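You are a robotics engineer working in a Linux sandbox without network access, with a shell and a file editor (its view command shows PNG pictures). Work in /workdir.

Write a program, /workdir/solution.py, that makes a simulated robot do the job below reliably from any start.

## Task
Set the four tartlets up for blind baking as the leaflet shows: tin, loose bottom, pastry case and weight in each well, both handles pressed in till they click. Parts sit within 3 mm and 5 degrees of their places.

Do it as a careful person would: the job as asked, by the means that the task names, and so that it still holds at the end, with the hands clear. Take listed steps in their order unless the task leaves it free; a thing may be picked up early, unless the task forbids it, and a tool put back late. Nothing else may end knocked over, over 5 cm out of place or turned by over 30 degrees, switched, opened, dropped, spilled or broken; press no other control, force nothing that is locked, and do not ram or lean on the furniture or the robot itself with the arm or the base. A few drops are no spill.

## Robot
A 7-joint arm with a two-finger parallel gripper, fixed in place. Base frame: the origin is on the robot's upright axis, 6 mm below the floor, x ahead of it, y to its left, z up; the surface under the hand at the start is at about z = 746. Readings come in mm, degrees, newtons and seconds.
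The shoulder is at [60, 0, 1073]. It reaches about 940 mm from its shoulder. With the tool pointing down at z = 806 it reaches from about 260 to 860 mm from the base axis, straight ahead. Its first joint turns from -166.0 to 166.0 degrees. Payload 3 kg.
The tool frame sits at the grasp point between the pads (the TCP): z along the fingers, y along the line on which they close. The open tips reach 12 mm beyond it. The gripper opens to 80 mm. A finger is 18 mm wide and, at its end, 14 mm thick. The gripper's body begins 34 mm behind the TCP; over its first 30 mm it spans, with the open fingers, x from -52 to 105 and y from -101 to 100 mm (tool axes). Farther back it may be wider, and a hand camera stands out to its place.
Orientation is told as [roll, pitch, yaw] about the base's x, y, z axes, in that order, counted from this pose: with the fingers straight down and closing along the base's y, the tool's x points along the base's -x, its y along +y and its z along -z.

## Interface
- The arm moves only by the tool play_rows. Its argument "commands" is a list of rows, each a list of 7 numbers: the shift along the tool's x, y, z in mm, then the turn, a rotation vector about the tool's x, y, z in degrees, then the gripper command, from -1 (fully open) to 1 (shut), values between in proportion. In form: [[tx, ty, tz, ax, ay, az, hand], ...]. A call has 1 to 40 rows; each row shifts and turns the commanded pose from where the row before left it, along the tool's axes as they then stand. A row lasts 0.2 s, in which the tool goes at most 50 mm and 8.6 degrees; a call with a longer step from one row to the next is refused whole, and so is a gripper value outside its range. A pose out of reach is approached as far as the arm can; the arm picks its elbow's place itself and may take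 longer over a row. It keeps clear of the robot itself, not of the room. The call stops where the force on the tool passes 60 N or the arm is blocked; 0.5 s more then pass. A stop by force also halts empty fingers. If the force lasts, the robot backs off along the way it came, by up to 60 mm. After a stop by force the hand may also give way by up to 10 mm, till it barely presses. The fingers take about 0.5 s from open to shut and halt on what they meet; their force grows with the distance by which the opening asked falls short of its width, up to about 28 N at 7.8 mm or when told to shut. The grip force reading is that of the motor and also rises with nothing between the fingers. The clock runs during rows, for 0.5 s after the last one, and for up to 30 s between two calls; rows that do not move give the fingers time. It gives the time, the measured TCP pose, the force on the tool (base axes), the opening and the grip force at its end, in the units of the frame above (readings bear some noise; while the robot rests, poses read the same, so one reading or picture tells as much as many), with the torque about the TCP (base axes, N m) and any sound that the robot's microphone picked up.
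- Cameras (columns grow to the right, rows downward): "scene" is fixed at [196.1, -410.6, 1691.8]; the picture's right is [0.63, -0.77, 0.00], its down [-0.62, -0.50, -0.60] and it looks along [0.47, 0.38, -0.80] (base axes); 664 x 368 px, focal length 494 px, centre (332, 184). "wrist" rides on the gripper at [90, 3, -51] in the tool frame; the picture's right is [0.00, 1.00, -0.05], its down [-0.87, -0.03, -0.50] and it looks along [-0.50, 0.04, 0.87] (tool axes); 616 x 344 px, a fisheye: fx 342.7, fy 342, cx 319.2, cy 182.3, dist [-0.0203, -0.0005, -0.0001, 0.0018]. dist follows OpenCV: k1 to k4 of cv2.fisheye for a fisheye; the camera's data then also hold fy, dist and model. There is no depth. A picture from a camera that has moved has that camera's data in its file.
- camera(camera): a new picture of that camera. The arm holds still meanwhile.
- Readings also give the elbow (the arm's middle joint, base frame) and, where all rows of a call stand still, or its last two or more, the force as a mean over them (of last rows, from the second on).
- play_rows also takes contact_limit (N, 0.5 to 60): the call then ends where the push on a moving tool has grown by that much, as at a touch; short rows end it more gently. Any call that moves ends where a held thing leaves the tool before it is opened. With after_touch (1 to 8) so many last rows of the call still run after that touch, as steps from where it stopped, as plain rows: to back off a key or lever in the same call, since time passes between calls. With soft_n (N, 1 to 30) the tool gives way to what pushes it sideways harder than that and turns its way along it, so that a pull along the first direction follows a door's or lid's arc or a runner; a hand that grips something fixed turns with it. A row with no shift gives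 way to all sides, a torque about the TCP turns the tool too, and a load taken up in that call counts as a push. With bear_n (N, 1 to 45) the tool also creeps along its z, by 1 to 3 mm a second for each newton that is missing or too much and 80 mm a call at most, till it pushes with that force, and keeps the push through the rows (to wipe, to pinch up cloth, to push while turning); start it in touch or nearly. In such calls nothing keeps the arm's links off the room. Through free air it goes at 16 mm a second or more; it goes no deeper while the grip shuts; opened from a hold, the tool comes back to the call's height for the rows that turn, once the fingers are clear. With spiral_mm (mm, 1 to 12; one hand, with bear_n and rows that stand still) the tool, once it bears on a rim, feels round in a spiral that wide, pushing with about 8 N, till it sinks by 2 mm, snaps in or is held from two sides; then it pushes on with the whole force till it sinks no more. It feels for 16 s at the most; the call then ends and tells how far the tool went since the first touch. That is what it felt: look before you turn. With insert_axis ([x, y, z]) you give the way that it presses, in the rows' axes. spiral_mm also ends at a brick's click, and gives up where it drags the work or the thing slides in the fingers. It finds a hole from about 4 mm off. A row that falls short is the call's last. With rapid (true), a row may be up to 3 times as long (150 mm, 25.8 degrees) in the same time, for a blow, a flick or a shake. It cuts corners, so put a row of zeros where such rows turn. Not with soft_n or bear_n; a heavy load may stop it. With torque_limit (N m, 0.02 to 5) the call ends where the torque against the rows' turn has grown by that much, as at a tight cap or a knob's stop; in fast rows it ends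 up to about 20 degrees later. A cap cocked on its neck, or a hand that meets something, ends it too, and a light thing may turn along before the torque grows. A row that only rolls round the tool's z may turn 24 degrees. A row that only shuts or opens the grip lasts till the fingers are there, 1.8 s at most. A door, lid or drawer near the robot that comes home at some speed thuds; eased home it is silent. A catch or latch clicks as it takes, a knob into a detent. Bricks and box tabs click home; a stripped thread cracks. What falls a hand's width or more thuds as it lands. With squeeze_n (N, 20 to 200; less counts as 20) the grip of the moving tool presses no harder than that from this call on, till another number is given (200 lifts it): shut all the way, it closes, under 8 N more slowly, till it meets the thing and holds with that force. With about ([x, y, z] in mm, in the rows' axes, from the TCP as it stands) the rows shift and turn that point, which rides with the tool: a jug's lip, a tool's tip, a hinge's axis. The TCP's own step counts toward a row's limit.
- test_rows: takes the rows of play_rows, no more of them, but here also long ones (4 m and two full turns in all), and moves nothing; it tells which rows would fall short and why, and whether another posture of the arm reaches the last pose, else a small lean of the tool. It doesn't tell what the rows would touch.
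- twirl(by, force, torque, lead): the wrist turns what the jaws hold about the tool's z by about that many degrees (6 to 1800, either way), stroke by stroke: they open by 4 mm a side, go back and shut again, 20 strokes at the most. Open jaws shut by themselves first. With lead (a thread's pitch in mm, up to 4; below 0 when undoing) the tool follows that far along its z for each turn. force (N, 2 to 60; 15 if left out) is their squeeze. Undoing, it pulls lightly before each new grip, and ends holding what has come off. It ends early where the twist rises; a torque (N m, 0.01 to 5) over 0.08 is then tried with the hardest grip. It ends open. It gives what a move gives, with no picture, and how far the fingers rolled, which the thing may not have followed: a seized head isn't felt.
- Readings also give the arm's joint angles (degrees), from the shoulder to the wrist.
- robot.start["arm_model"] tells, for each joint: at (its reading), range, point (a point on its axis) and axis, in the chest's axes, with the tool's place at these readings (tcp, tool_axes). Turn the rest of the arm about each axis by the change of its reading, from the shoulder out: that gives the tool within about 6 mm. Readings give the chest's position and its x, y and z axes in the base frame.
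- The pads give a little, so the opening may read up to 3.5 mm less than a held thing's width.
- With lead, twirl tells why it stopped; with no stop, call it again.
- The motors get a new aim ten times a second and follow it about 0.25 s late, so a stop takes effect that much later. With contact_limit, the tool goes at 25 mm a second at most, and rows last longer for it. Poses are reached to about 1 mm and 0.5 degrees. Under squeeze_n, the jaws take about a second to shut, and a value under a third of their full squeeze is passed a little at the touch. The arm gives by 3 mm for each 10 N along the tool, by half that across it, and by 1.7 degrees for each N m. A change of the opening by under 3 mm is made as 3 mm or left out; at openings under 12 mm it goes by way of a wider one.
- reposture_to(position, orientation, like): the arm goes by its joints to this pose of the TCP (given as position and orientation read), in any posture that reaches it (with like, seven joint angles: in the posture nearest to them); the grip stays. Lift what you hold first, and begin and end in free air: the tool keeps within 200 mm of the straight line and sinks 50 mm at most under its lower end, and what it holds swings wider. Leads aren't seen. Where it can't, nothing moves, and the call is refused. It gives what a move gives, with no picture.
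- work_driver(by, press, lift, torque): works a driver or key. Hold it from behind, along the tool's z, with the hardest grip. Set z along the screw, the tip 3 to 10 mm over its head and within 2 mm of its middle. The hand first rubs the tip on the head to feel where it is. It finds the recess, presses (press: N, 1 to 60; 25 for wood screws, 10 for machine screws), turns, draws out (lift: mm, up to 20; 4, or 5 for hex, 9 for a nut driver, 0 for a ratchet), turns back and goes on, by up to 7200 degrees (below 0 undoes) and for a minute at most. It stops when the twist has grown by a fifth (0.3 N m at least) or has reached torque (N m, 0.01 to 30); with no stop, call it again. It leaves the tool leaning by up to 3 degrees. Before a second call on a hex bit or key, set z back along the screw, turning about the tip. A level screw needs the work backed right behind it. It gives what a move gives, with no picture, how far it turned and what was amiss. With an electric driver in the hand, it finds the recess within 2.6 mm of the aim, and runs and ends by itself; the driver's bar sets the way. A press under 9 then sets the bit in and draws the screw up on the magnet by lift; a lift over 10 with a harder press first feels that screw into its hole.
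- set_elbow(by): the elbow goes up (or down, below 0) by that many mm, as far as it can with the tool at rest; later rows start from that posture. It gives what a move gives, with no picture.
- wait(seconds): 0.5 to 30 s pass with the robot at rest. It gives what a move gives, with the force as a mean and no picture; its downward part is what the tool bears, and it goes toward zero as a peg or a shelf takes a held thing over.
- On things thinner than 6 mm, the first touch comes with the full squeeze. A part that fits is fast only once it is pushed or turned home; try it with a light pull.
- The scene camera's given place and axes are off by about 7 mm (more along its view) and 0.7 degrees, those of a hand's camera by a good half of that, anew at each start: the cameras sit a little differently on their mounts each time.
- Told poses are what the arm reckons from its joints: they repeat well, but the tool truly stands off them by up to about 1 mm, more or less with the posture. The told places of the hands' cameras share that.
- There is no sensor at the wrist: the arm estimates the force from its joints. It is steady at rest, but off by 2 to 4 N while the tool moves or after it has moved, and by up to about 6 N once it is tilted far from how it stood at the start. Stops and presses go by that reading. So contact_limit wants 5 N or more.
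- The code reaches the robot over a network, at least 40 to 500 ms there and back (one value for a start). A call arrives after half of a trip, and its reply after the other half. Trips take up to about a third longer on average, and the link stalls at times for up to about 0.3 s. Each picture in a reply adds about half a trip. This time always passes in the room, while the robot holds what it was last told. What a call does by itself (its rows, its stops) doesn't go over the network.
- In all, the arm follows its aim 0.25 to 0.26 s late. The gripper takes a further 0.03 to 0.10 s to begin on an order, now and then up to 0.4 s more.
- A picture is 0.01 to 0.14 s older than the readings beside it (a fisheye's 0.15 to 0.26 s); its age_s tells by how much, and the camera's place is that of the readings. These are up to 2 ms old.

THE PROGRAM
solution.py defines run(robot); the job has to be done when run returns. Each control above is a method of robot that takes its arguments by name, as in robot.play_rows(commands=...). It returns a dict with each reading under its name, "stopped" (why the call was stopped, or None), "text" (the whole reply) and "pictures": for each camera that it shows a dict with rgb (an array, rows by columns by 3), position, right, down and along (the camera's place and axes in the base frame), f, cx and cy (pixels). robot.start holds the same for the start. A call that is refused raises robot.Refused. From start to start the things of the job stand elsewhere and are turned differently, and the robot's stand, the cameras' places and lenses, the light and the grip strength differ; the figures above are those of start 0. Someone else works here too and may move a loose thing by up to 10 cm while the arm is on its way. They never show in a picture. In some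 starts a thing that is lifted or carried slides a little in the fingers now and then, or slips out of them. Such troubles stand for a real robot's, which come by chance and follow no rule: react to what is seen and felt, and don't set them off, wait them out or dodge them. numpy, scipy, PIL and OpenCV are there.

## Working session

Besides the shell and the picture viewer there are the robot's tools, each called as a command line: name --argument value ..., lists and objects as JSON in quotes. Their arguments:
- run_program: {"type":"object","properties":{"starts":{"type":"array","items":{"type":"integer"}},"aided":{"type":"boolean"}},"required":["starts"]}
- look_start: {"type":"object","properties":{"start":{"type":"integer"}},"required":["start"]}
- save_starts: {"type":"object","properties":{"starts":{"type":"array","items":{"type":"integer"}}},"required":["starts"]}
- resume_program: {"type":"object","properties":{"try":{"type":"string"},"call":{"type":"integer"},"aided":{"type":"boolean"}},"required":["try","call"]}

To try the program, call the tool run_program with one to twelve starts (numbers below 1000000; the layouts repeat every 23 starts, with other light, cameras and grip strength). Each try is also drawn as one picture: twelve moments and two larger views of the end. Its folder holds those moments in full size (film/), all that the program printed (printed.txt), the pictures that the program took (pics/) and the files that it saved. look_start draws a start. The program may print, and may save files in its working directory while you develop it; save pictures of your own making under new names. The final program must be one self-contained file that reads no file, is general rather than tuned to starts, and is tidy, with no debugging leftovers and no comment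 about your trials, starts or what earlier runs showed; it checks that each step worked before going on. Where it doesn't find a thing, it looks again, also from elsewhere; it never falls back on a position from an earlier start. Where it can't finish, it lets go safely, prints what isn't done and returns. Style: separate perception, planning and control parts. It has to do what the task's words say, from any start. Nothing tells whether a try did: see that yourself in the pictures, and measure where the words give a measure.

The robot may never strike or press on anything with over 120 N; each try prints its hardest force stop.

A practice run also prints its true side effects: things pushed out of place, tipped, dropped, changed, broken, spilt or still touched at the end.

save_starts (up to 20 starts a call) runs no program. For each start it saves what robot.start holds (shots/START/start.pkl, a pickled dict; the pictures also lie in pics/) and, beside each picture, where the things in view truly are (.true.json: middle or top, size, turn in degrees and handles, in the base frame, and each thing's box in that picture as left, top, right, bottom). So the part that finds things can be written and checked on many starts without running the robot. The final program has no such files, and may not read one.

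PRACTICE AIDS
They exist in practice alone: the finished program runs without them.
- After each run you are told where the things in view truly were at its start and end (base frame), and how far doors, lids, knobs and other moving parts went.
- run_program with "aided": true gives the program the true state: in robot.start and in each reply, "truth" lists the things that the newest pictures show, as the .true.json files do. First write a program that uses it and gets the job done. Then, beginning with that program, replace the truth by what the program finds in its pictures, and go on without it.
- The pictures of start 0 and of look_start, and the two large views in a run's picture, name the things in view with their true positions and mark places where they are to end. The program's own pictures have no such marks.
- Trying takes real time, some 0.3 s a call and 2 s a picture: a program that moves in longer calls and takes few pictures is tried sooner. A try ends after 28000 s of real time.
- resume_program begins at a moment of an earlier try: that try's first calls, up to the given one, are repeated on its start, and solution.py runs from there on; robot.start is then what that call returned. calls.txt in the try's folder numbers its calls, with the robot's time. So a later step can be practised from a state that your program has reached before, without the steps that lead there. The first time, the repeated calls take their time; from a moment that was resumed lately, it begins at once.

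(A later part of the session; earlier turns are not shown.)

```bash
cd /workdir && cat src/k_job.py
```

```text
# ======================================================================================================
# The job
# ======================================================================================================

class Bench:
    """Knows where everything is, and sends the camera round to keep that knowledge fresh.

    Load is the part in the fingers. Strangers are parts that were glimpsed where none should be, and doubts are
    points at which something unforeseen has happened.
    """

    ROUGH_TABLE_HEIGHT, SURVEY_HEIGHT, FINGER_REACH = 746.0, 1215.0, 12.5
    WHOLE_AREA = (-330, -520), (220, 520)

    def __init__(self, arm, arm_model):
        self.arm, self.arm_model = arm, arm_model
        self.tray = self.finder = self.load = self.grip = None
        self.parts, self.strangers, self.doubts, self.pedestals, self.clutter = [], [], [], [], np.zeros((0, 3))
        self.seated, self.clicked = set(), set()

    # ---- what is known

    def others(self, part):
        return [other for other in self.parts if other is not part]

    def lying_on(self, part):
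        return [other for other in self.parts if other is not self.load and other.middle[2] > part.middle[2] - 9
                and other.pose[2, 3] > part.pose[2, 3] + 0.5 and level_distance(other.middle, part.middle) < 30]

    def seating(self):
        """The slots that are filled, each with its part. A part counts only if those under it are in place too.

        A seat leaves little play, so a part that has been seen in it counts until it is clearly out.
        """
        def play(part):
            return (4.5, 10) if part in self.seated or part.kind.family == "handle" else (2.5, 4)

        filled = {}
        for slot in self.tray.slots:
            under = [other for other in self.tray.slots if other.place == slot.place and other.kind.seat < slot.kind.seat]
            if all(other in filled for other in under):
                filled.update((slot, part) for part in self.others(self.load)
                              if part.kind is slot.kind and part.is_at(self.tray.seat(slot), *play(part)))
        self.seated = set(filled.values())
        return filled

    def loose(self):
        seated = self.seating().values()
        return [part for part in self.parts if part not in seated]

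    def open_slots(self):
        filled = self.seating()
        return [slot for slot in self.tray.slots if slot not in filled]

    def unpressed(self):
        return [part for part in self.seating().values() if part.kind.family == "handle" and part not in self.clicked]

    def missing(self):
        """The kinds of which fewer parts are known than the tray takes."""
        return [kind for kind in KINDS
                if sum(slot.kind is kind for slot in self.tray.slots) > sum(part.kind is kind for part in self.parts)]

    def area_round(self, point, reach):
        place = apply(inverse(self.tray.board), point)[:2]
        return place - reach, place + reach

    def planner(self, without=None):
        return Planner(Room(self.arm_model, self.tray, self.clutter, self.pedestals, self.others(without) + self.strangers))

    # ---- going and looking

    def follow_load(self):
        self.load.pose = self.arm.pose @ inverse(self.grip.pose)

    def travel(self, target):
        """Goes to a pose by a clear way."""
        boxes = []
        if self.load:
            cloud = apply(inverse(self.grip.pose), self.load.kind.shape.cloud)
            boxes.append((cloud.min(0), cloud.max(0)))
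        else:
            self.arm.raise_elbow(self.arm_model.elbow(self.arm.pose))
        path = self.planner(self.load).room.route(self.arm.pose, target, max(self.arm.opening, self.arm.width), boxes)
        if path is None:
            raise Setback("there is no clear way")
        if not self.arm.follow(path):
            raise Setback("the arm was stopped on its way")

    def look_at(self, target, offset, twists=(0, -45, 45, -90, 90)):
        """A list with a new view of a point from about an offset, or an empty one if there is no room for it."""
        tool = self.planner().viewpoint(self.arm.camera, target, offset, self.arm.pose, self.arm.opening, twists)
        if tool is None:
            return []
        self.travel(tool)
        return [self.arm.look()]

    def look_round(self, point, height):
        target = np.array([*point[:2], self.tray.board[2, 3] + 10])
        offsets = height * np.array([(-0.1, -0.45, 1), (-0.5, 0, 1), (-0.1, 0.45, 1)])
        return [view for offset in offsets for view in self.look_at(target, offset)]

    def look_from_above(self, frame, sights):
        """Views from high over everything; a sight is the camera's place and its target's, as x and y of a frame."""
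        views = []
        for eye, target in sights:
            eye, target = apply(frame, [*eye, 0]), apply(frame, [*target, 0])
            eye[2], target[2] = self.SURVEY_HEIGHT, self.ROUGH_TABLE_HEIGHT
            while self.arm_model.posture(tool := aimed(self.arm.camera, eye, target))[1] > 1 and eye[0] > 300:
                eye[:2] *= 0.97
            if tool[2, 3] > self.arm.pose[2, 3] + 5:
                self.arm.move(shifted(self.arm.pose, (tool[2, 3] - self.arm.pose[2, 3]) * Z))
            self.arm.move(tool)
            if self.arm.winding > 30:
                self.arm.unwind()
            views.append(self.arm.look())
        return views

    def scan_board(self, height):
        targets = [(-130, 290), (60, 320), (50, 190), (-150, 0), (50, -190), (60, -320), (-130, -290)]
        return [view for target in targets
                for view in self.look_at(apply(self.tray.board, [*target, 0]), (-50, 0, height), (0, -30, 30))]

    def fingertips_over(self, point, twists, part=None):
        """Brings the shut fingers close over a point; gives the tool's pose at which they would touch it."""
        planner, axes = self.planner(part), self.tray.pose[:3, :3]
        tool = min((pose_of(point + self.FINGER_REACH * Z, axes @ turn(twist * Z) @ FINGERS_DOWN) for twist in twists),
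                   key=lambda pose: planner.stance_cost(pose, 0) + gap_between(pose, self.arm.pose)[1] / 400)
        self.arm.opening = 0.0
        self.travel(shifted(tool, 35 * Z))
        self.arm.settle(shifted(tool, 10 * Z))
        return tool

    def feel_tray_height(self):
        tool = self.fingertips_over(apply(self.tray.pose, [0, 90, 0]), (90, 60))
        if self.arm.lower(shifted(tool, -12 * Z), 1) < 1.5:
            raise Setback("the tray wasn't felt")
        height = self.arm.pose[2, 3] - self.FINGER_REACH
        self.arm.move(shifted(self.arm.pose, 40 * Z))
        self.arm.opening = 80.0
        return height

    # ---- finding things

    def find_tray(self):
        side, views = np.copysign(1, self.arm.pose[1, 3]), []
        for eye, target in ((520, 680), (450, 560), (560, 800)):
            row = self.look_from_above(np.eye(4), [((eye, y), (target, y)) for y in side * np.linspace(400, -400, 5)])
            tray, side, views = Tray.find(row, self.ROUGH_TABLE_HEIGHT - TABLE_TOP), -side, views + row
            if tray.support > Tray.LEAST_SUPPORT:
                return tray, views
        raise Setback("the tray wasn't found")

    def survey(self):
        """Finds the tray, calibrates the camera on it, and finds the parts and whatever else stands about."""
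        side = np.copysign(1, self.arm.pose[1, 3])
        views = self.look_from_above(np.eye(4), [((300, y), (340, y)) for y in side * np.linspace(480, -480, 6)])
        tray, row = self.find_tray()
        views += row + self.look_from_above(tray.board, np.array([
            [(-40, 400), (60, 480)], [(-110, 300), (-300, 300)], [(-110, 0), (-300, 0)],
            [(-110, -300), (-300, -300)], [(-40, -400), (60, -480)]]) * [1, side])
        self.tray, self.clutter = tray, find_clutter(tray, views, [])
        for twist, offset in ((0, (10, 0, 240)), (-75, (-30, 110, 210)), (-75, (-55, 190, 170)),
                              (0, (-115, 0, 180)), (90, (0, -200, 165)), (90, (0, -40, 235))):
            views += self.look_at(tray.pose[:3, 3], offset, (twist, 0.7 * twist))
        nearest = Finder.best_views(views, tray.pose[:3, 3], 9)
        tray.calibrate(nearest)
        tray.calibrate(nearest, self.feel_tray_height())
        for view in views:
            view.free = view.clear_of_fingers()
        self.finder = Finder(tray, views)
        views += self.scan_board(270)
        self.add_found(views)
        self.clutter = find_clutter(tray, views, self.parts)

    def add_found(self, views, point=None):
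        """Looks for the missing parts, first for those that lie in a usual way.

        Near a given point, a part may have fallen onto another. Without one, the whole board is searched.
        """
        everywhere = point is None
        area = self.WHOLE_AREA if everywhere else self.area_round(point, 150)
        for any_way, least in ((False, Finder.FAIR_SUPPORT), (True, Finder.LEAST_SUPPORT)):
            kinds, least = self.missing(), least if everywhere else Finder.GOOD_SUPPORT
            known = [part for part in self.parts if any(part.kind.family == kind.family for kind in kinds)
                     or (everywhere and not self.tray.is_under(part.middle))]
            for part in self.finder.find(views, kinds, area, known, any_way) if kinds and views else ():
                if part.kind in self.missing() and part.support > least:
                    self.parts.append(part)
                    if part.kind.family == "bottom" and abs(self.finder.depth(part) + PEDESTAL_HEIGHT) < 3:
                        self.pedestals.append(part.pose[:3, 3])
        self.strangers = [stranger for stranger in self.strangers
                          if all(level_distance(stranger.middle, part.middle) > 20 for part in self.parts)]

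    def search(self, point):
        """Looks for the missing parts, first near a point and then all over the board."""
        views = self.look_round(point, 260)
        self.add_found(views, point)
        if self.missing():
            self.recount(views)

    def recount(self, views=()):
        views = [*views, *self.scan_board(300)]
        self.update(self.loose(), views)
        self.add_found(views)
        self.strangers = []

    # ---- checking things

    def confirm(self, part, views):
        """Updates a part's pose from new views; tells whether it was still there."""
        seen = self.finder.refit(part, views, self.others(part))
        if seen:
            part.pose, part.support = part.nearest_like(seen.pose), seen.support
        return bool(seen)

    def update(self, parts, views):
        """Updates parts from the top of each stack down to the first one in place; forgets those that have gone."""
        gone = []
        for part in sorted(parts, key=lambda part: len(self.lying_on(part))):
            cover, showing = self.lying_on(part), Finder.best_views(views, part.middle, 3)
            if showing and set(cover) <= set(self.loose()) and not self.confirm(part, showing) and not cover:
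                gone.append(part)
        self.parts = [part for part in self.parts if part not in gone]

    def shift_tray(self, pose):
        for part in self.others(self.load):
            if self.tray.is_under(part.middle):
                part.pose = pose @ inverse(self.tray.pose) @ part.pose
        self.tray.pose = pose

    def track_tray(self, views):
        """Follows a small shift of the tray; tells whether it is still there."""
        pose, support = fit_pose(self.tray.shape, self.tray.pose, views, Tray.SLIDING, (4, 2, 1.5), self.parts)
        if support > Tray.LEAST_SUPPORT:
            self.shift_tray(pose)
        return support > Tray.LEAST_SUPPORT

    def review(self, point, reach=45):
        """Looks at what lies round a point from several sides, and for whatever has gone.

        A missing part may lie on a seated one and hide it, so the seated ones are then left as they are known.
        """
        views = self.look_round(point, 140 + 0.7 * reach)
        if views and self.tray.is_under(point) and not self.track_tray(views):
            self.shift_tray(self.find_tray()[0].pose)
        parts = self.loose() if self.missing() else [part for part in self.parts if part not in self.clicked]
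        self.update([part for part in parts if level_distance(part.middle, point) < reach], views)
        if self.missing():
            self.search(point)

    def note_strangers(self, view, point):
        """Notes parts beside a point that somebody may have moved there."""
        kinds = {part.kind for part in self.others(self.load)
                 if 30 < level_distance(part.middle, point) < 190 and not self.tray.is_under(part.middle)}
        known = self.parts + self.strangers
        self.strangers += [thing for thing in self.finder.find([view], kinds, self.area_round(point, 90), known)
                           if thing.support > Finder.GOOD_SUPPORT and not self.tray.is_under(thing.middle)
                           and all(level_distance(thing.middle, other.middle) > 30 for other in known)]

    def see_load(self, view):
        """Updates the grip from a view of the load; tells whether that still sits much as it did."""
        self.follow_load()
        load, squeeze = self.load, self.arm.width / self.grip.width if self.load.kind.family == "case" else 1.0
        seen = self.finder.in_hand(load, view, min(squeeze, 1.0))
        if not seen:
            raise Setback(f"the {load.kind.name} has shifted in the fingers")
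        steady = seen.is_at(load.pose, 4, 8)
        load.pose = load.nearest_like(seen.pose)
        self.grip = self.grip._replace(pose=inverse(load.pose) @ self.arm.pose)
        return steady

    def trouble(self, point, reason):
        self.doubts.append(point)
        return Setback(reason)


class Job:
    """Works through the leaflet's steps."""

    STEPS = ["tin", "bottom", "case", "weight", "handle"]
    MOST_TRIES = 14
    CARRY_HEIGHT, PASTRY_SQUEEZES = 33.0, (3.2, 3.2, 4.0, 4.8)
    GUIDING_PRESS, HARDEST_PRESS = 11.0, 50.0

    def __init__(self, robot):
        self.arm = Arm(robot)
        self.bench = Bench(self.arm, ArmModel(robot.start))
        self.parked, self.failures, self.failed_picks = collections.Counter(), collections.Counter(), []

    def run(self):
        """Goes on until a last look finds everything in place, or until many tries in a row have led nowhere."""
        bench = self.bench
        bench.survey()
        fewest, tries = len(self.undone()), 0
        while tries < self.MOST_TRIES:
            try:
                self.recover()
                if tries in (6, 10):
                    bench.recount()
                if not self.undone():
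                    bench.review(bench.tray.pose[:3, 3], 110)
                    if not self.undone():
                        return
                self.advance()
            except Setback as setback:
                print(f"Trying again: {setback}.")
            left = len(self.undone())
            fewest, tries = min(left, fewest), 0 if left < fewest else tries + 1

    def undone(self):
        if not self.bench.finder:
            return ["the whole job"]
        return ([f"{slot.kind.name} not in place" for slot in self.bench.open_slots()]
                + ["handle not clicked in" for _ in self.bench.unpressed()])

    def advance(self):
        """Clears away what lies askew on the tray, or else does the next thing that the leaflet asks for."""
        bench, slots = self.bench, self.bench.open_slots()
        family = min((slot.kind.family for slot in slots), key=self.STEPS.index, default="handle")
        strays = [part for part in bench.loose() if bench.tray.is_under(part.cloud, -6).any()]
        due = [part for part in bench.loose() if part.kind.family == family]
        if strays:
            part = max(strays, key=lambda part: part.cloud[:, 2].max() - 3 * self.failures[part])
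        elif family == "handle" and bench.unpressed():
            return self.press_in(bench.unpressed()[0])
        elif due:
            # Square parts go first, as their grip needs more room.
            part = min(due, key=lambda part: (self.failures[part], not self.parked[part], part.kind.form != "square",
                                              level_distance(part.middle, bench.tray.pose[:3, 3])))
        else:
            return bench.recount()
        slots = [slot for slot in slots if slot.kind is part.kind and slot.kind.family == family]
        under = [slot for slot in slots if level_distance(bench.tray.seat(slot)[:3, 3], part.middle) < 10]
        self.failures[part] += 1
        if family == "bottom" and under:
            self.tamp(part, under[0])
        elif family in ("tin", "case") and self.failures[part] > 1 and bench.arm_model.spare_reach(part.middle) < 30:
            self.draw_near(part)
        else:
            self.transfer(part, slots)
        self.failures[part] -= 1

    # ---- choosing how

    def seat_goals(self, part, slots):
        seats = [self.bench.tray.seat(slot) for slot in slots]
        return [(seat @ symmetry, level_distance(seat[:3, 3], part.middle) / 100)
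                for seat in seats for symmetry in part.kind.turns(15)]

    def parking_goals(self, part):
        """Where a part may wait. A handle has to lie so that it can be taken by a leg and stood up."""
        bench, planner = self.bench, self.bench.planner(part)
        free = [top for top in bench.pedestals if all(level_distance(top, other.middle) > 40 for other in bench.others(part))]
        goals = planner.parking_goals(part.kind, free)
        if part.kind.family != "handle":
            return goals
        seats = self.seat_goals(part, [slot for slot in bench.open_slots() if slot.kind is part.kind])
        onward = [planner.plan(Thing(part.kind, goal), seats, True, self.arm.pose) for goal, _ in goals[::2]]
        return [(goal, cost + onward[k // 2].cost) for k, (goal, cost) in enumerate(goals) if onward[k // 2]]

    def plan(self, part, slots):
        """A plan that takes a part to a slot, or else to where that gets easier; and which of the two it does."""
        planner, start = self.bench.planner(part), self.arm.pose
        direct = slots and planner.plan(part, self.seat_goals(part, slots), True, start, self.failed_picks)
        patience = -40 if part.kind.family == "handle" and abs(part.pose[2, 1]) < 0.995 else 20 * self.parked[part]
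        if direct and direct.cost < 15 + patience:
            return direct, True
        parking = planner.plan(part, self.parking_goals(part), False, start, self.failed_picks)
        if direct and (not parking or direct.cost < parking.cost + 10 + patience):
            return direct, True
        if not parking:
            raise self.bench.trouble(part.middle, f"there is no room to take the {part.kind.name}")
        return parking, False

    # ---- moving parts

    def transfer(self, part, slots):
        plan, direct = self.approach(part, slots)
        self.take(part, plan)
        if direct:
            self.insert(part, slots)
        else:
            self.park(part)

    def approach(self, part, slots):
        """Brings the open hand over a part and checks that the part is where the plan takes it to be."""
        arm, bench, views = self.arm, self.bench, []
        for _ in range(3):
            (plan, direct), planned = self.plan(part, slots), part.pose
            arm.opening = plan.opening
            self.failed_picks.append(plan.pick)
            if part.pose[2, 2] < 0.998 and not views:
                twist = lean_and_twist(inverse(bench.tray.board) @ plan.pick)[1]
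                views = bench.look_at(part.middle, (0, 0, 190), (twist, twist - 40, twist + 40))
            bench.travel(Planner.above(plan.pick, Planner.HOVER))
            self.failed_picks.pop()
            views.append(arm.look())
            if not bench.confirm(part, views):
                break
            strangers = len(bench.strangers)
            bench.note_strangers(views[-1], plan.pick[:3, 3])
            if part.is_at(planned, 4, 6) and len(bench.strangers) == strangers:
                return plan._replace(pick=part.pose @ inverse(planned) @ plan.pick), direct
        raise bench.trouble(part.middle, f"the {part.kind.name} isn't where it was")

    def take(self, part, plan):
        """Grips a part and lifts it. Pastry is only pinched lightly; for low things the fingers feel for the ground."""
        arm, bench, width = self.arm, self.bench, plan.grip.width
        tips = apply(plan.pick, box_points(finger_boxes(width), 2))
        self.failed_picks.append(plan.pick)
        arm.settle(Planner.above(plan.pick, 25))
        if (tips[:, 2] - bench.tray.ground(tips)).min() < 1.7:
            arm.feel(Planner.above(plan.pick, 5))
            arm.lower(Planner.above(plan.pick, -4), 1)
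        else:
            arm.feel(plan.pick)
        arrived = gap_between(arm.pose, plan.pick)[0] < 3.5
        if arrived:
            squeeze = self.PASTRY_SQUEEZES[:self.failures[part]][-1] if part.kind.family == "case" else 20
            arm.set_opening(max(0.0, width - squeeze))
        if not (arrived and arm.holds() and -14 < arm.width - width < 6):
            arm.set_opening(plan.opening)
            raise bench.trouble(part.middle, f"the {part.kind.name} wasn't gripped")
        self.failed_picks.pop()
        pose = Thing(part.kind, plan.pick @ inverse(plan.grip.pose)).nearest_like(part.pose)
        held = inverse(arm.pose) @ pose
        held[1, 3] = (inverse(plan.pick) @ pose)[1, 3]
        bench.load, bench.grip = part, plan.grip._replace(pose=inverse(held))
        arm.move(self.carrying(arm.pose), 12)

    def carrying(self, tool):
        """A pose raised until the load would pass over whatever lies on the board."""
        lowest = Thing(self.bench.load.kind, tool @ inverse(self.bench.grip.pose)).cloud[:, 2].min()
        return Planner.above(tool, max(18.0, self.bench.tray.board[2, 3] + self.CARRY_HEIGHT - lowest))

    def check_hold(self):
        if not self.arm.holds():
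            raise Setback(f"the {self.bench.load.kind.name} slipped out")

    def best_place(self, goals):
        """The best of some goals for the load as it is held, and the tool's pose for letting go there."""
        bench = self.bench
        places = list(bench.planner(bench.load).places(bench.load.kind, bench.grip, goals))
        if not places:
            raise Setback(f"there is no room to put the {bench.load.kind.name} down")
        return min(places, key=lambda place: place[0] + gap_between(self.arm.pose, place[2])[1] / 200)[1:]

    def bring_over(self, goals):
        """Carries the load over the best of some goals and sees how it sits in the fingers; gives goal and view."""
        for _ in range(4):
            self.check_hold()
            goal, tool = self.best_place(goals)
            self.bench.travel(self.carrying(tool))
            self.check_hold()
            view = self.arm.look()
            if self.bench.see_load(view):
                return goal, view
        raise Setback(f"the {self.bench.load.kind.name} keeps sliding")

    def lower_onto(self, goal, tries, press=0.0):
        """Lowers the load onto a goal, if need be with a press; tells how much too high it ends."""
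        _, tool = self.best_place([(self.bench.load.nearest_like(goal), 0)])
        self.arm.settle(Planner.above(tool, 16), 1.0)
        self.check_hold()
        if self.arm.lower(tool, tries) > 2.5 and press:
            self.arm.press(press, tool[2, 3] + 2)
        return self.arm.pose[2, 3] - tool[2, 3]

    def insert(self, part, slots):
        """Lowers the load into a slot. If it catches, it is seen to again; a handle is then tried a little aside."""
        bench, clicks, is_handle = self.bench, self.arm.clicks, part.kind.family == "handle"
        for aside in (0, 2, -2, 0, 4, -4) if is_handle else (0, 0):
            before = bench.tray.pose
            goal, view = self.bring_over(self.seat_goals(part, slots))
            slots = [min(slots, key=lambda slot: level_distance(bench.tray.seat(slot)[:3, 3], goal[:3, 3]))]
            if not bench.track_tray([view]):
                raise bench.trouble(goal[:3, 3], "the tray isn't where it was")
            goal = bench.tray.pose @ inverse(before) @ goal
            if self.lower_onto(goal @ pose_of(aside * Y), *((1, self.GUIDING_PRESS) if is_handle else (4,))) < 2.5:
                if part.kind.family == "bottom":
                    self.arm.shed(bench.grip.width)
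                self.let_go(goal)
                if part not in bench.seating().values():
                    bench.doubts = [part.middle]
                if self.arm.clicks > clicks:
                    bench.clicked.add(part)
                return
            self.arm.move(self.carrying(self.arm.pose), 12)
        raise bench.trouble(goal[:3, 3], f"the {part.kind.name} doesn't go in")

    def park(self, part):
        bench = self.bench
        for _ in range(3):
            strangers = len(bench.strangers)
            goal, view = self.bring_over(self.parking_goals(part))
            bench.note_strangers(view, goal[:3, 3])
            if len(bench.strangers) == strangers:
                break
        self.lower_onto(goal, 1)
        self.let_go(goal)
        self.parked[part] += 1

    def let_go(self, goal):
        """Opens the fingers a little, draws them off, and checks that the part has stayed at its goal."""
        arm, bench, part = self.arm, self.bench, self.bench.load
        arm.set_opening(release_opening(bench.grip.width))
        bench.load, part.pose = None, goal
        if arm.pose[2, 2] > -0.6:
            arm.move(arm.pose @ pose_of(-30 * Z))
        arm.move(Planner.above(arm.pose, Planner.HOVER))
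        if not bench.confirm(part, [arm.look()]):
            bench.doubts.append(part.middle)

    # ---- pulling and pressing

    def draw_near(self, part):
        """Slides a tin or case that lies at the edge of the arm's reach a little closer."""
        arm, bench = self.arm, self.bench
        tool, inward = bench.planner(part).hook(part), bench.arm_model.inward(part.middle)
        if tool is None:
            raise bench.trouble(part.middle, f"the {part.kind.name} is out of reach")
        arm.opening = 0.0
        bench.travel(shifted(tool, Planner.HOVER * Z))
        arm.settle(shifted(tool, 12 * Z))
        arm.feel(tool)
        arm.feel(shifted(tool, 45 * inward), 10)
        arm.move(shifted(arm.pose, Planner.HOVER * Z))
        part.pose = shifted(part.pose, 40 * inward)
        bench.doubts.append(part.middle)
        self.failures[part] = 1

    def tamp(self, bottom, slot):
        """Rubs lightly on a loose bottom that has caught in its tin, so that it slides down flat."""
        arm, seat = self.arm, self.bench.tray.seat(slot)
        tool = self.bench.fingertips_over(seat[:3, 3] + 12 * Z, range(-90, 91, 30), bottom)
        twist = turn_vector(bottom.nearest_like(seat)[:3, :3] @ bottom.pose[:3, :3].T)[2]
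        arm.lower(shifted(tool, -14 * Z), 2)
        shift = np.clip(seat[:3, 3] - bottom.middle, -2, 2) * [1, 1, 0] - 2 * Z
        arm.move(pose_of(arm.pose[:3, 3] + shift, turn(np.clip(twist, -20, 20) * Z) @ arm.pose[:3, :3]))
        arm.move(shifted(arm.pose, 50 * Z))
        self.bench.doubts.append(bottom.middle)

    def press_in(self, handle):
        """Presses on the middle of a handle's bar until it clicks."""
        arm, clicks = self.arm, self.arm.clicks
        slot = next(slot for slot, part in self.bench.seating().items() if part is handle)
        top = apply(self.bench.tray.seat(slot), handle.kind.shape.cloud[:, 2].max() * Z)
        tool = self.bench.fingertips_over(top, (0, 90, -90), handle)
        arm.lower(shifted(tool, -5 * Z), 1)
        arm.press(self.HARDEST_PRESS, tool[2, 3] - 3.5)
        arm.move(shifted(arm.pose, 70 * Z))
        if arm.clicks == clicks:
            raise self.bench.trouble(handle.middle, "the handle didn't click")
        self.bench.clicked.add(handle)

    # ---- getting out of trouble

    def free_hand(self):
        """Puts down what is still held, by feel if need be; forgets a part that has slipped out; and lifts the hand."""
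        arm, bench, part = self.arm, self.bench, self.bench.load
        if part and arm.holds():
            with contextlib.suppress(Setback):
                self.park(part)
        if bench.load and arm.holds():
            arm.feel(shifted(arm.pose, (bench.tray.board[2, 3] + TABLE_TOP - arm.pose[2, 3]) * Z))
            self.let_go(arm.pose @ inverse(bench.grip.pose))
        elif bench.load:
            bench.follow_load()
            bench.parts.remove(part)
            bench.doubts.append(part.middle)
            bench.load = None
            arm.set_opening(release_opening(bench.grip.width))
        if arm.pose[2, 3] < bench.tray.board[2, 3] + 55:
            arm.feel(Planner.above(arm.pose, 35))

    def recover(self):
        self.free_hand()
        if self.arm.winding > 85:
            self.withdraw()
            self.arm.unwind()
        while self.bench.doubts:
            self.bench.review(self.bench.doubts.pop())

    def withdraw(self):
        if self.bench.finder:
            self.free_hand()
            self.bench.travel(self.bench.planner().room.hub)


def run(robot):
    job = Job(robot)
    for stage in (job.run, job.withdraw):
        try:
            stage()
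        except Setback as reason:
            print(f"Stopped: {reason}.")
    print("Not done: " + "; ".join(job.undone()) + "." if job.undone() else "Done.")
```

```bash
cd /workdir && cat src/i_plan.py
```

```text
class Grip(NamedTuple):
    """A way to hold a part: the tool's pose in the part's frame, and the part's width there."""
    pose: np.ndarray
    width: float
    cost: float


class Plan(NamedTuple):
    """How to take a part: the grip, the hand's opening and the tool's pose. The cost includes putting it down."""
    cost: float
    grip: Grip
    opening: float
    pick: np.ndarray


@functools.cache
def grips_for(kind, final):
    """The ways to hold a part, the best first. For its final move a handle is held by a leg, to be stood up."""
    def grip(point, axes, depth, cost):
        """The pads meet the part at a point, so deep beyond the TCP."""
        pose = pose_of(point - depth * axes[:, 2], axes)
        x, y, z = apply(inverse(pose), kind.shape.cloud).T
        return Grip(pose, 2 * np.abs(y[(np.abs(x) < 8) & (np.abs(y) < 40) & (z < 12)]).max(), cost)

    if kind.family == "handle":
        flat = np.array([Z, -X, -Y]).T
        grips = [grip([leg, 0, 27], turn(tilt * X) @ flat, 7.5, abs(tilt - 25) / 5 + 3 * (not final))
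                 for leg in LEG_SPACING for tilt in (20, 25)]
        if not final:
            grips += [grip([leg, 0, 25], turn(tilt * X) @ flat @ turn(spin * Z), 7.5, 4)
                      for leg in LEG_SPACING for tilt in (0, 20, 35, -20, -35, -50) for spin in (0, 180)]
            grips += [grip([slide, 0, 49], turn(pitch * Z) @ flat @ turn(spin * Z), 6, (abs(slide) + abs(pitch)) / 10)
                      for slide in (0, -15, 15) for pitch in (0, -20, 20, -40, 40) for spin in (-90, 90)]
    else:
        height, depth = {"tin": (18.2, 4), "bottom": (0.75, 8), "case": (19.7, 6.5), "weight": (30, 2)}[kind.family]
        pitches = range(-50, 51, 10) if final else [*range(-90, 91, 10), -155, -130, 130, 155]
        skews, rolls = {0: 0}, (0,) if final else (0, -10, 10)
        if kind.period and kind.family == "weight":
            skews = dict.fromkeys(range(0, 90, 15), 0)
        elif kind.period and not final:
            skews = {0: 0, 45: 4, -10: 3, 10: 3, -22: 7, 22: 7, -35: 6, 35: 6}
        grips = [grip(height * Z, turn(skew * Z) @ turn(roll * X) @ turn(pitch * Y) @ FINGERS_DOWN, depth,
                      cost + abs(pitch / 10) ** 1.3 + abs(roll) / 2)
                 for pitch in pitches for roll in rolls for skew, cost in skews.items()]
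    return sorted(grips, key=lambda grip: grip.cost)


def release_opening(width):
    return width + (5 if width > 30 else 9)


class Planner:
    """Chooses grips, places to put things down and places to look from. Goals are given as (pose, cost)."""

    HOVER = 45.0

    def __init__(self, room):
        self.room = room

    @staticmethod
    def above(tool, height):
        """The tool drawn back upwards, square to the line on which the fingers close."""
        return shifted(tool, height * unit(Z - tool[2, 1] * tool[:3, 1]))

    def posture_cost(self, tool):
        """How awkward a pose is for the arm, whatever stands round it."""
        lean = angle_between(tool[:3, 2], -Z)
        return BLOCKED if lean > 75 else (lean / 50) ** 2 + 4 * tool[2, 1] ** 2 + self.room.arm_model.posture(tool)[1] / 2

    def stance_cost(self, tool, opening, limit=BLOCKED):
        """The cost of coming down to a pose."""
        cost = 0.0
        for height, share in ((0, 1), (12, 0.3), (self.HOVER, 0.3)):
            if cost < limit:
                step = self.room.cost(self.above(tool, height), opening)
                cost += step if step >= BLOCKED else share * step
        return cost

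    def least_rise(self, tool, openings, rises, room):
        """The first of some heights over a pose at which the fingers have room to open and close, or None."""
        boxes = np.vstack([finger_boxes(opening) for opening in openings])
        return next((rise for rise in rises if min(self.room.tip_room(self.above(tool, rise), boxes)) > room), None)

    def picks(self, part, grip, start, failed, limit):
        """The ways to take a part with a grip, as (cost, opening, the tool's pose). Failed poses are avoided."""
        for lowest in (part.pose @ symmetry @ grip.pose for symmetry in part.kind.turns(15)):
            base = grip.cost + gap_between(start, lowest)[1] / 400 + self.posture_cost(lowest)
            base += 8 * sum(max(gap_between(lowest, pose)) < 12 for pose in failed)
            for spare, cost in ((15, base), (8, base + 1.5), (4.5, base + 5)):
                opening = min(80.0, grip.width + spare)
                rise = self.least_rise(lowest, (opening, grip.width), (0, 1, 2.5, 4), 0.6) if cost < limit else None
                if rise is not None:
                    tool = self.above(lowest, rise)
                    cost += 1.5 * rise + self.stance_cost(tool, opening, limit - cost)
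                    if cost < limit:
                        limit = min(limit, cost + 1)
                        yield cost, opening, tool

    def places(self, kind, grip, goals, limit=BLOCKED):
        """The ways to let a part go as low over a goal as the fingers have room, as (cost, goal, the tool's pose)."""
        opening, drops = release_opening(grip.width), np.arange(1.0, 30 if kind.family == "bottom" else 9, 1.5)
        for goal, cost in sorted(goals, key=lambda goal: goal[1]):
            lowest = goal @ grip.pose
            cost += self.posture_cost(lowest) if cost < limit else 0
            if cost < limit and (drop := self.least_rise(lowest, (opening, grip.width - 3), drops, 1.2)):
                tool = self.above(lowest, drop)
                cost += self.stance_cost(tool, opening, limit - cost)
                if cost < limit:
                    limit = min(limit, cost + 1)
                    yield cost, goal, tool

    def plan(self, part, goals, final, start, failed=()):
        """The cheapest way to bring a part to one of the goals, or None. A later grip has to be clearly better."""
        best, limit, least_goal = None, BLOCKED, min((cost for _, cost in goals), default=BLOCKED)
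        for grip in grips_for(part.kind, final):
            if grip.cost + least_goal + 2 > limit:
                break
            picks = list(self.picks(part, grip, start, failed, limit - least_goal - 2))
            places = self.places(part.kind, grip, goals, limit - min((pick[0] for pick in picks), default=BLOCKED))
            for (place_cost, _, place), (pick_cost, opening, pick) in itertools.product(places, picks):
                cost = pick_cost + place_cost + gap_between(pick, place)[1] / 200
                if cost < limit:
                    best, limit = Plan(cost, grip, opening, pick), cost
        return best

    def parking_goals(self, kind, pedestals):
        """Where to put a part so that it is easily taken again: on one of the pedestals, or on a free patch of board."""
        def crowding(point):
            return -min(level_distance(self.room.low, point).min(), 70) + level_distance(point, tray.pose[:3, 3]) / 12

        tray = self.room.tray
        if kind.family == "bottom":
            return [(pose_of(top, turn(spin * Z)), 0) for top in pedestals for spin in range(0, 360, 30)]
        point = min(apply(tray.board, [(-137, y, 0) for y in range(-280, 281, 20)]), key=crowding)
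        if kind.family == "handle":
            ways = [(turn(spin * Z) @ turn((90 + tilt) * X), tilt / 4) for spin in range(0, 360, 30) for tilt in (0, 25)]
        else:
            spins = [turn(spin * Z) for spin in range(0, 360, 45)]
            tilts = [0 * X] + [tilt * spin @ X for spin in spins for tilt in (15, 30, 45, 90)]
            ways = [(spin @ turn(tilt), np.linalg.norm(tilt) / 4) for spin in spins for tilt in tilts]
        return [(tray.resting_pose(kind.shape, tray.board[:3, :3] @ axes, point), cost) for axes, cost in ways]

    def hook(self, part):
        """A pose in which the shut fingertips dip in just behind the near rim of a tin or case; or None."""
        inward, tools = self.room.arm_model.inward(part.middle), []
        point = apply(part.pose, (part.kind.shape.cloud[:, 2].max() - 5) * Z) + 19 * inward
        for lean, skew in itertools.product((35, 42, 48), (0, -15, 15)):
            axes = turn((heading(inward) + skew) * Z) @ turn(lean * Y) @ FINGERS_DOWN
            tools.append(pose_of(point - axes @ [-9, 0, 12], axes))
        cost, tool = min(((self.stance_cost(shifted(tool, 6 * inward), 0), tool) for tool in tools), key=lambda way: way[0])
        return tool if cost < BLOCKED else None

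    def viewpoint(self, camera, target, offset, start, opening, twists):
        """A pose at which the camera sees a target from about an offset (in the board's axes); or None."""
        axes, inward, options = self.room.tray.board[:3, :3], self.room.arm_model.inward(target), []
        for twist, back, up in itertools.product(twists, (0, -60, 50, 100, 180, 260), (0, 80, 200)):
            tool = aimed(camera, target + axes @ offset + back * inward + up * Z, target, heading(axes[:, 0]) + twist)
            cost = (abs(back) + up) / 40 + gap_between(start, tool)[1] / 100 + self.posture_cost(tool)
            options.append((cost + self.room.cost(tool, opening, ample=30), tool))
        cost, tool = min(options, key=lambda option: option[0])
        return tool if cost < 40 else None


def aimed(camera, eye, target, twist=0):
    """The tool's pose that puts the camera (its pose in the tool's frame) at eye, with a target clear of the fingers."""
    axes = turn(twist * Z) @ FINGERS_DOWN
    axes = turn(swing(axes @ camera[:3, :3] @ [0, -0.08, 1], np.subtract(target, eye))) @ axes
    return pose_of(eye - axes @ camera[:3, 3], axes)
```

```bash
cd /workdir && grep -n "Trying\|^PART\|TRUTH" runs/024_start173/out.txt | cut -c1-200; grep -n -B22 -m1 "t759" runs/024_start173/out.txt | cut -c1-200; ls runs/024_start173; cat src/h_room.py src/g_arm.py
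```

```text
90:PART <square tin [  91.7 -325.8    2.7] tilt 0.0 yaw 59.4 s0.82>
109:PART <square tin [ 91.9 368.8   2.8] tilt 0.0 yaw 38.2 s0.89>
128:PART <round tin [-38.3 158.    2.8] tilt 0.0 yaw -5.3 s1.12>
147:PART <round tin [113.4 256.7   2.9] tilt 0.0 yaw -6.6 s0.97>
166:PART <square bottom [-107.7  176.2    6.2] tilt 0.0 yaw -18.3 s0.98>
188:PART <square bottom [-110.8  258.6    6.3] tilt 0.0 yaw 21.0 s1.14>
209:PART <round bottom [-19.8 261.9   6.2] tilt 0.0 yaw -5.4 s1.12>
230:PART <round bottom [-19.2 353.6   6.3] tilt 0.0 yaw -5.4 s1.17>
252:PART <square case [ 83.7 190.8   3.7] tilt 0.0 yaw 64.2 s1.18>
271:PART <square case [ 134.  -260.2   -1.6] tilt 22.4 yaw 49.3 s0.80>
287:Trying again: the square case wasn't gripped.
304:PART <square case [ 153.5 -252.8   -8.5] tilt 0.0 yaw 75.5 s1.15>
305:Trying again: there is no room to take the square case.
314:PART <round case [ -47.3 -157.6    3.5] tilt 0.0 yaw -6.2 s1.21>
333:PART <round case [  51.  -186.     3.6] tilt 0.0 yaw -6.3 s1.17>
372:PART <square case [ 161.1 -241.2   -8.5] tilt 0.0 yaw 1.8 s1.06>
373:Trying again: there is no room to take the square case.
402:PART <square case [ 157.7 -239.3   -8.5] tilt 0.0 yaw 6.2 s1.05>
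403:Trying again: there is no room to take the square case.
412:Trying again: the square case is out of reach.
421:Trying again: the square case is out of reach.
472:PART <square case [ 148.9 -236.    -8.5] tilt 0.0 yaw 0.5 s1.09>
473:Trying again: there is no room to take the square case.
502:PART <square case [ 157.  -227.6   -8.5] tilt 0.0 yaw 8.9 s0.88>
503:Trying again: there is no room to take the square case.
533:Trying again: the square case is out of reach.
542:Trying again: the square case is out of reach.
551:Trying again: the square case is out of reach.
560:Trying again: the square case is out of reach.
462-    t714 n17 [  80.7 -220.5  142. ] lean 17 tw -83 e0.8/0.4 F[0.3, 2.5, 0.6] w0.0 g51.7  q[-12,50,-11,72,18,41,46] el26  
463-    pic 107
464-  refit [105, 106, 107] <square case [ 121.2 -223.4   -8.4] tilt 0.0 yaw 5.3 s0.83> -> None ERR [-29.   10.2   0. ] tilt 0 dyaw 6 [1.5 1.5 9.9 4.2]
465-    t721 n23 [  73.4 -234.3  215. ] lean 14 tw 84 e1.4/0.2 F[0.0, 1.4, 1.0] w0.0 g51.6  q[-30,47,15,68,-13,52,-104] el29  
466-    pic 108
467-    t725 n7 [  72.7 -185.2  217.2] lean 17 tw 37 e0.6/0.1 F[-1.5, -1.7, 2.0] w0.0 g52.1  q[-15,42,0,74,-16,52,-49] el1  
468-    pic 109
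469-    t729 n9 [108.6 -84.6 169.4] lean 50 tw 87 e0.7/0.2 F[-2.7, -2.9, -0.1] w0.0 g51.9  q[5,50,-9,71,-50,59,-65] el18  
470-    pic 110
471-  FIND [108, 109, 110] ['square case'] ['<square case [ 148.9 -236.    -8.5] tilt 0.0 yaw 0.5 s1.09>ERR [-0.2  0.3 -0. ] tilt 0 dyaw 1']
472-PART <square case [ 148.9 -236.    -8.5] tilt 0.0 yaw 0.5 s1.09>
473-Trying again: there is no room to take the square case.
474-REVIEW [ 148.9 -236.    -8.5] ()
475-    t735 n6 [ 116.9 -209.9  126.8] lean 19 tw 82 e0.8/0.2 F[-1.3, 1.6, 1.9] w0.0 g51.7  q[-27,58,15,62,-18,42,-96] el31  
476-    pic 111
477-    t738 n3 [ 109.3 -175.6  111.5] lean 34 tw 78 e1.3/0.4 F[-0.5, -1.7, 0.6] w0.0 g52.1    
478-    pic 112
479-    t746 n22 [ 108.2 -232.6  142. ] lean 17 tw -82 e0.4/0.2 F[-0.8, 2.3, 0.0] w0.0 g51.7  q[-13,58,-11,58,18,48,48] el19  
480-    pic 113
481-  refit [111, 112, 113] <square case [ 148.9 -236.    -8.5] tilt 0.0 yaw 0.5 s1.09> -> <square case [ 149.  -235.9   -8.4] tilt 0.0 yaw -0.6 s1.26> ERR [-0.1  0.4  0. ] tilt 0 dyaw -0 
482-    t756 n34 [ 131.7 -227.9   57.1] lean 35 tw 156 e0.7/0.2 F[0.3, -1.4, 1.5] w0.0 g51.5  q[-33,69,21,63,-42,18,-156] el57  
483-    t758 n1 [ 131.7 -227.5   23.7] lean 35 tw 156 e0.9/0.2 F[-0.2, 1.4, 2.2] w0.0 g51.4 feel   
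484:    t759 n1 [ 132.1 -229.3   12.6] lean 35 tw 156 e1.3/0.5 F[-3.4, 0.0, 4.1] w0.0 g51.8 feel   
calls.txt
film
film.png
log.pkl
out.txt
pics
printed.txt
solution.py


def box_distance(points, boxes):
    """The least distance between points and boxes; it is below 0 where a point is inside one."""
    beyond = np.abs(points[:, None] - boxes.mean(1)) - np.ptp(boxes, axis=1) / 2
    deepest = beyond.max(-1).min(initial=999)
    return deepest if deepest < 0 else np.sqrt(np.square(np.maximum(beyond, 0)).sum(-1).min(initial=1e6))


def link_distance(points, links):
    least = 999
    for start, end, radius in links:
        share = np.clip((points - start) @ (end - start) / np.square(end - start).sum(), 0, 1)
        squares = np.square(points - start - np.outer(share, end - start)).sum(1)
        least = min(least, np.sqrt(squares.min(initial=1e6)) - radius)
    return least


def box_points(boxes, count):
    """Points along those edges of boxes that run in y."""
    return np.array([point for low, high in boxes for point in itertools.product(
        (low[0], high[0]), np.linspace(low[1], high[1], count), (low[2], high[2]))])


class Room:
    """All that the robot has to keep clear of. It rates poses and paths by the room that they leave."""

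    HAND_POINTS = box_points(HAND_BOXES, 15)
    PEG = Solid(rings([(-PEDESTAL_HEIGHT, 10), (0, 10)])).cloud

    def __init__(self, arm_model, tray, clutter, pedestals, parts):
        self.arm_model, self.tray, self.clutter = arm_model, tray, clutter
        pegs = [*pedestals, *apply(tray.board, [(x, y, BOARD_TOP + PEDESTAL_HEIGHT) for x, y in STANDS])]
        self.low = np.vstack([apply(tray.pose, solid.cloud) for solid in tray.shape.solids[1:]]
                             + [self.PEG + top for top in pegs] + [part.cloud for part in parts])
        leaflet = [(LEAFLET_FOOT + LEAFLET_LEAN * z, y, z) for z in np.linspace(TABLE_TOP, LEAFLET_TOP, 28)
                   for y in np.linspace(-LEAFLET_HALF, LEAFLET_HALF, 30)]
        sill = [(TABLE_HIGH[0], y, z) for y in range(-600, 601, 20) for z in (70, 100, 130)]
        self.high = apply(tray.board, leaflet + sill)
        self.hub = tray.board @ pose_of([-90, 0, 230], FINGERS_DOWN)

    def height_over_ground(self, points):
        return (points[:, 2] - self.tray.ground(points, 2)).min()

    def tip_room(self, tool, boxes):
        """How far boxes in the tool's frame are from the nearest thing, and from the ground."""
        near = apply(inverse(tool), self.low[np.square(self.low - tool[:3, 3]).sum(1) < 120 ** 2])
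        near = near[((near > boxes.min((0, 1)) - 20) & (near < boxes.max((0, 1)) + 20)).all(1)]
        return box_distance(near, boxes), self.height_over_ground(apply(tool, box_points(boxes, 2)))

    def cost(self, tool, opening, load=(), ample=5):
        """How tight a pose is. Load holds boxes round what is carried; ample is the room wanted for the fingers."""
        links, cost = self.arm_model.posture(tool)
        if cost >= BLOCKED:
            return cost
        tips, palm = np.array([*finger_boxes(opening), *load]), apply(tool, [0, 0, -50])
        low, high, clutter = (apply(inverse(tool), points[np.square(points - palm).sum(1) < reach ** 2])
                              for points, reach in ((self.low[::3], 145), (self.high, 165), (self.clutter, 200)))
        beside, under = self.tip_room(tool, tips)
        hand_room = min(box_distance(low[low[:, 2] < -18], HAND_BOXES), link_distance(self.low[::20], links[2:]),
                        self.height_over_ground(apply(tool, self.HAND_POINTS)))
        leaflet_room, clutter_room = (min(box_distance(near, np.vstack([tips, HAND_BOXES])), link_distance(points, links))
                                      for near, points in ((high, self.high), (clutter, self.clutter)))
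        return (cost + 4 * shortage(beside, 0, ample) + shortage(under, 0.5, ample / 2) + 3 * shortage(hand_room, 2, 15)
                + 8 * shortage(leaflet_room, 0, 25) + 40 * max(0.0, 1 - clutter_room / 60) ** 3)

    def path(self, start, end, opening, load=()):
        """The poses along the best way between two poses, or None."""
        best, best_cost = None, np.inf
        middle = apply(inverse(self.tray.board), (start[:3, 3] + end[:3, 3]) / 2)
        ways = itertools.product((0, 20, 45, 90, 160, 260, 360), (None, -70), (False, True))
        for cost, lift, lane, long_way in sorted(((lift / 25 + 2 * bool(lane) + 8 * long_way, lift, lane, long_way)
                                                  for lift, lane, long_way in ways), key=lambda way: way[0]):
            height = min(start[2, 3], end[2, 3]) + lift
            top_start, top_end = (shifted(pose, max(0, height - pose[2, 3]) * Z) for pose in (start, end))
            bow = (lane - middle[0] if lane else 0) * self.tray.board[:3, 0]
            poses = [*poses_between(start, top_start, 25, 8), *sweep(top_start, top_end, bow, long_way),
                     *poses_between(top_end, end, 25, 8)]
            poses = [pose for pose in poses if min(max(gap_between(pose, other)) for other in (start, end)) > 1] + [end]
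            for pose in poses[:-1]:
                if cost >= best_cost:
                    break
                step = self.cost(pose, opening, load, 20)
                cost += step if step < BLOCKED else np.inf
            if cost < best_cost:
                best, best_cost = poses, cost
        return best

    def route(self, start, end, opening, load=()):
        """A path, if need be by way of a roomy place over the tray; or None."""
        if direct := self.path(start, end, opening, load):
            return direct
        there, onward = self.path(start, self.hub, opening, load), self.path(self.hub, end, opening, load)
        return there and onward and [*there, *onward]


def lean_and_twist(pose):
    """A tool's axes as a lean from the vertical (a rotation vector) after a turn about the vertical."""
    lean = swing(-Z, pose[:3, 2])
    return lean, heading(-(turn(-lean) @ pose[:3, 0]))


def sweep(start, end, bow, long_way):
    """Poses along a bowed line after start up to end, between which the tool's lean and twist change evenly."""
    (lean, twist), (end_lean, end_twist) = lean_and_twist(start), lean_and_twist(end)
    spin = wrapped(end_twist - twist)
    spin -= long_way * np.copysign(360, spin)
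    length = np.hypot(gap_between(start, end)[0], 2.5 * np.linalg.norm(bow))
    count = int(max(length / 30, np.linalg.norm([*(end_lean - lean), spin]) / 7.5)) + 1
    return [pose_of(start[:3, 3] + s * (end[:3, 3] - start[:3, 3]) + np.sin(np.pi * s) * bow,
                    turn(lean + s * (end_lean - lean)) @ turn((twist + s * spin) * Z) @ FINGERS_DOWN)
            for s in np.arange(1, count + 1) / count]


# ======================================================================================================
# Planning
# ======================================================================================================

BLOCKED = 1000.0


def shortage(room, least, ample):
    """The cost of having only so much room: 0 where it is ample, 1 at the least, BLOCKED below that."""
    return BLOCKED + least - room if room < least else max(0.0, (ample - room) / (ample - least)) ** 2


class ArmModel:
    """Tells where the arm's links lie for a pose of the tool, with the elbow up."""

    def __init__(self, start):
        model = start["arm_model"]
        points, axes = np.array(model["point"]), np.array(model["axis"])
        to_tool = model["tcp"] - points[5]
        self.shoulder = start["chest position"] + points[1]
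        self.upper_arm, self.forearm = np.linalg.norm(points[[3, 4]] - points[[1, 3]], axis=1)
        self.hand_length, self.wrist_offset = to_tool @ axes[6], np.linalg.norm(np.cross(to_tool, axes[6]))
        self.reach = self.upper_arm + self.forearm + np.linalg.norm(to_tool)
        self.crook = angle_between(points[4] - points[3], axes[4])
        self.roll_middle, self.roll_play = np.mean(model["range"][6]), np.ptp(model["range"][6]) / 2

    def inward(self, point):
        return unit((self.shoulder - point) * [1, 1, 0])

    def spare_reach(self, point):
        return self.reach - np.linalg.norm(point - self.shoulder)

    def elbow(self, tool):
        upper_arm, *_ = self.posture(tool)[0]
        return upper_arm[1]

    def posture(self, tool):
        """The links as (start, end, radius), and a cost that grows as the arm nears its limits."""
        along = tool[:3, 2]
        knuckle = tool[:3, 3] - self.hand_length * along
        side = outward = unit(knuckle - self.shoulder)
        for _ in range(5):
            offset = unit(side - (side @ along) * along)
            wrist = knuckle - self.wrist_offset * offset
            span, line = np.linalg.norm(wrist - self.shoulder), unit(wrist - self.shoulder)
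            hinge = unit(np.array([-line[1], line[0], 0]))
            cosine = (self.upper_arm ** 2 + span ** 2 - self.forearm ** 2) / (2 * self.upper_arm * span)
            elbow = self.shoulder + self.upper_arm * turn(-np.degrees(np.arccos(np.clip(cosine, -1, 1))) * hinge) @ line
            forward = turn(self.crook * hinge) @ unit(wrist - elbow)
            bend = 90 - angle_between(along, np.cross(hinge, forward))
            side = forward + max(0.0, 0.6 - bend / 50) * outward  # A wrist that straightens doesn't flip over.
        roll = wrapped(heading([-offset @ tool[:3, 0], offset @ tool[:3, 1]]) - self.roll_middle)
        cost = (3 * shortage(self.upper_arm + self.forearm - span, 3, 20) + 8 * shortage(bend, -20, 30)
                + shortage(self.roll_play - abs(roll), 8, 25))
        across = np.cross(along, offset)
        links = [(self.shoulder, elbow, 60), (elbow - 50 * hinge, elbow + 50 * hinge, 60),
                 (wrist - self.forearm * forward, wrist, 60), (wrist - 70 * across, wrist + 70 * across, 55),
                 (wrist, knuckle, 55), (knuckle + 90 * along, knuckle - 40 * along, 55)]
        return links, cost
```

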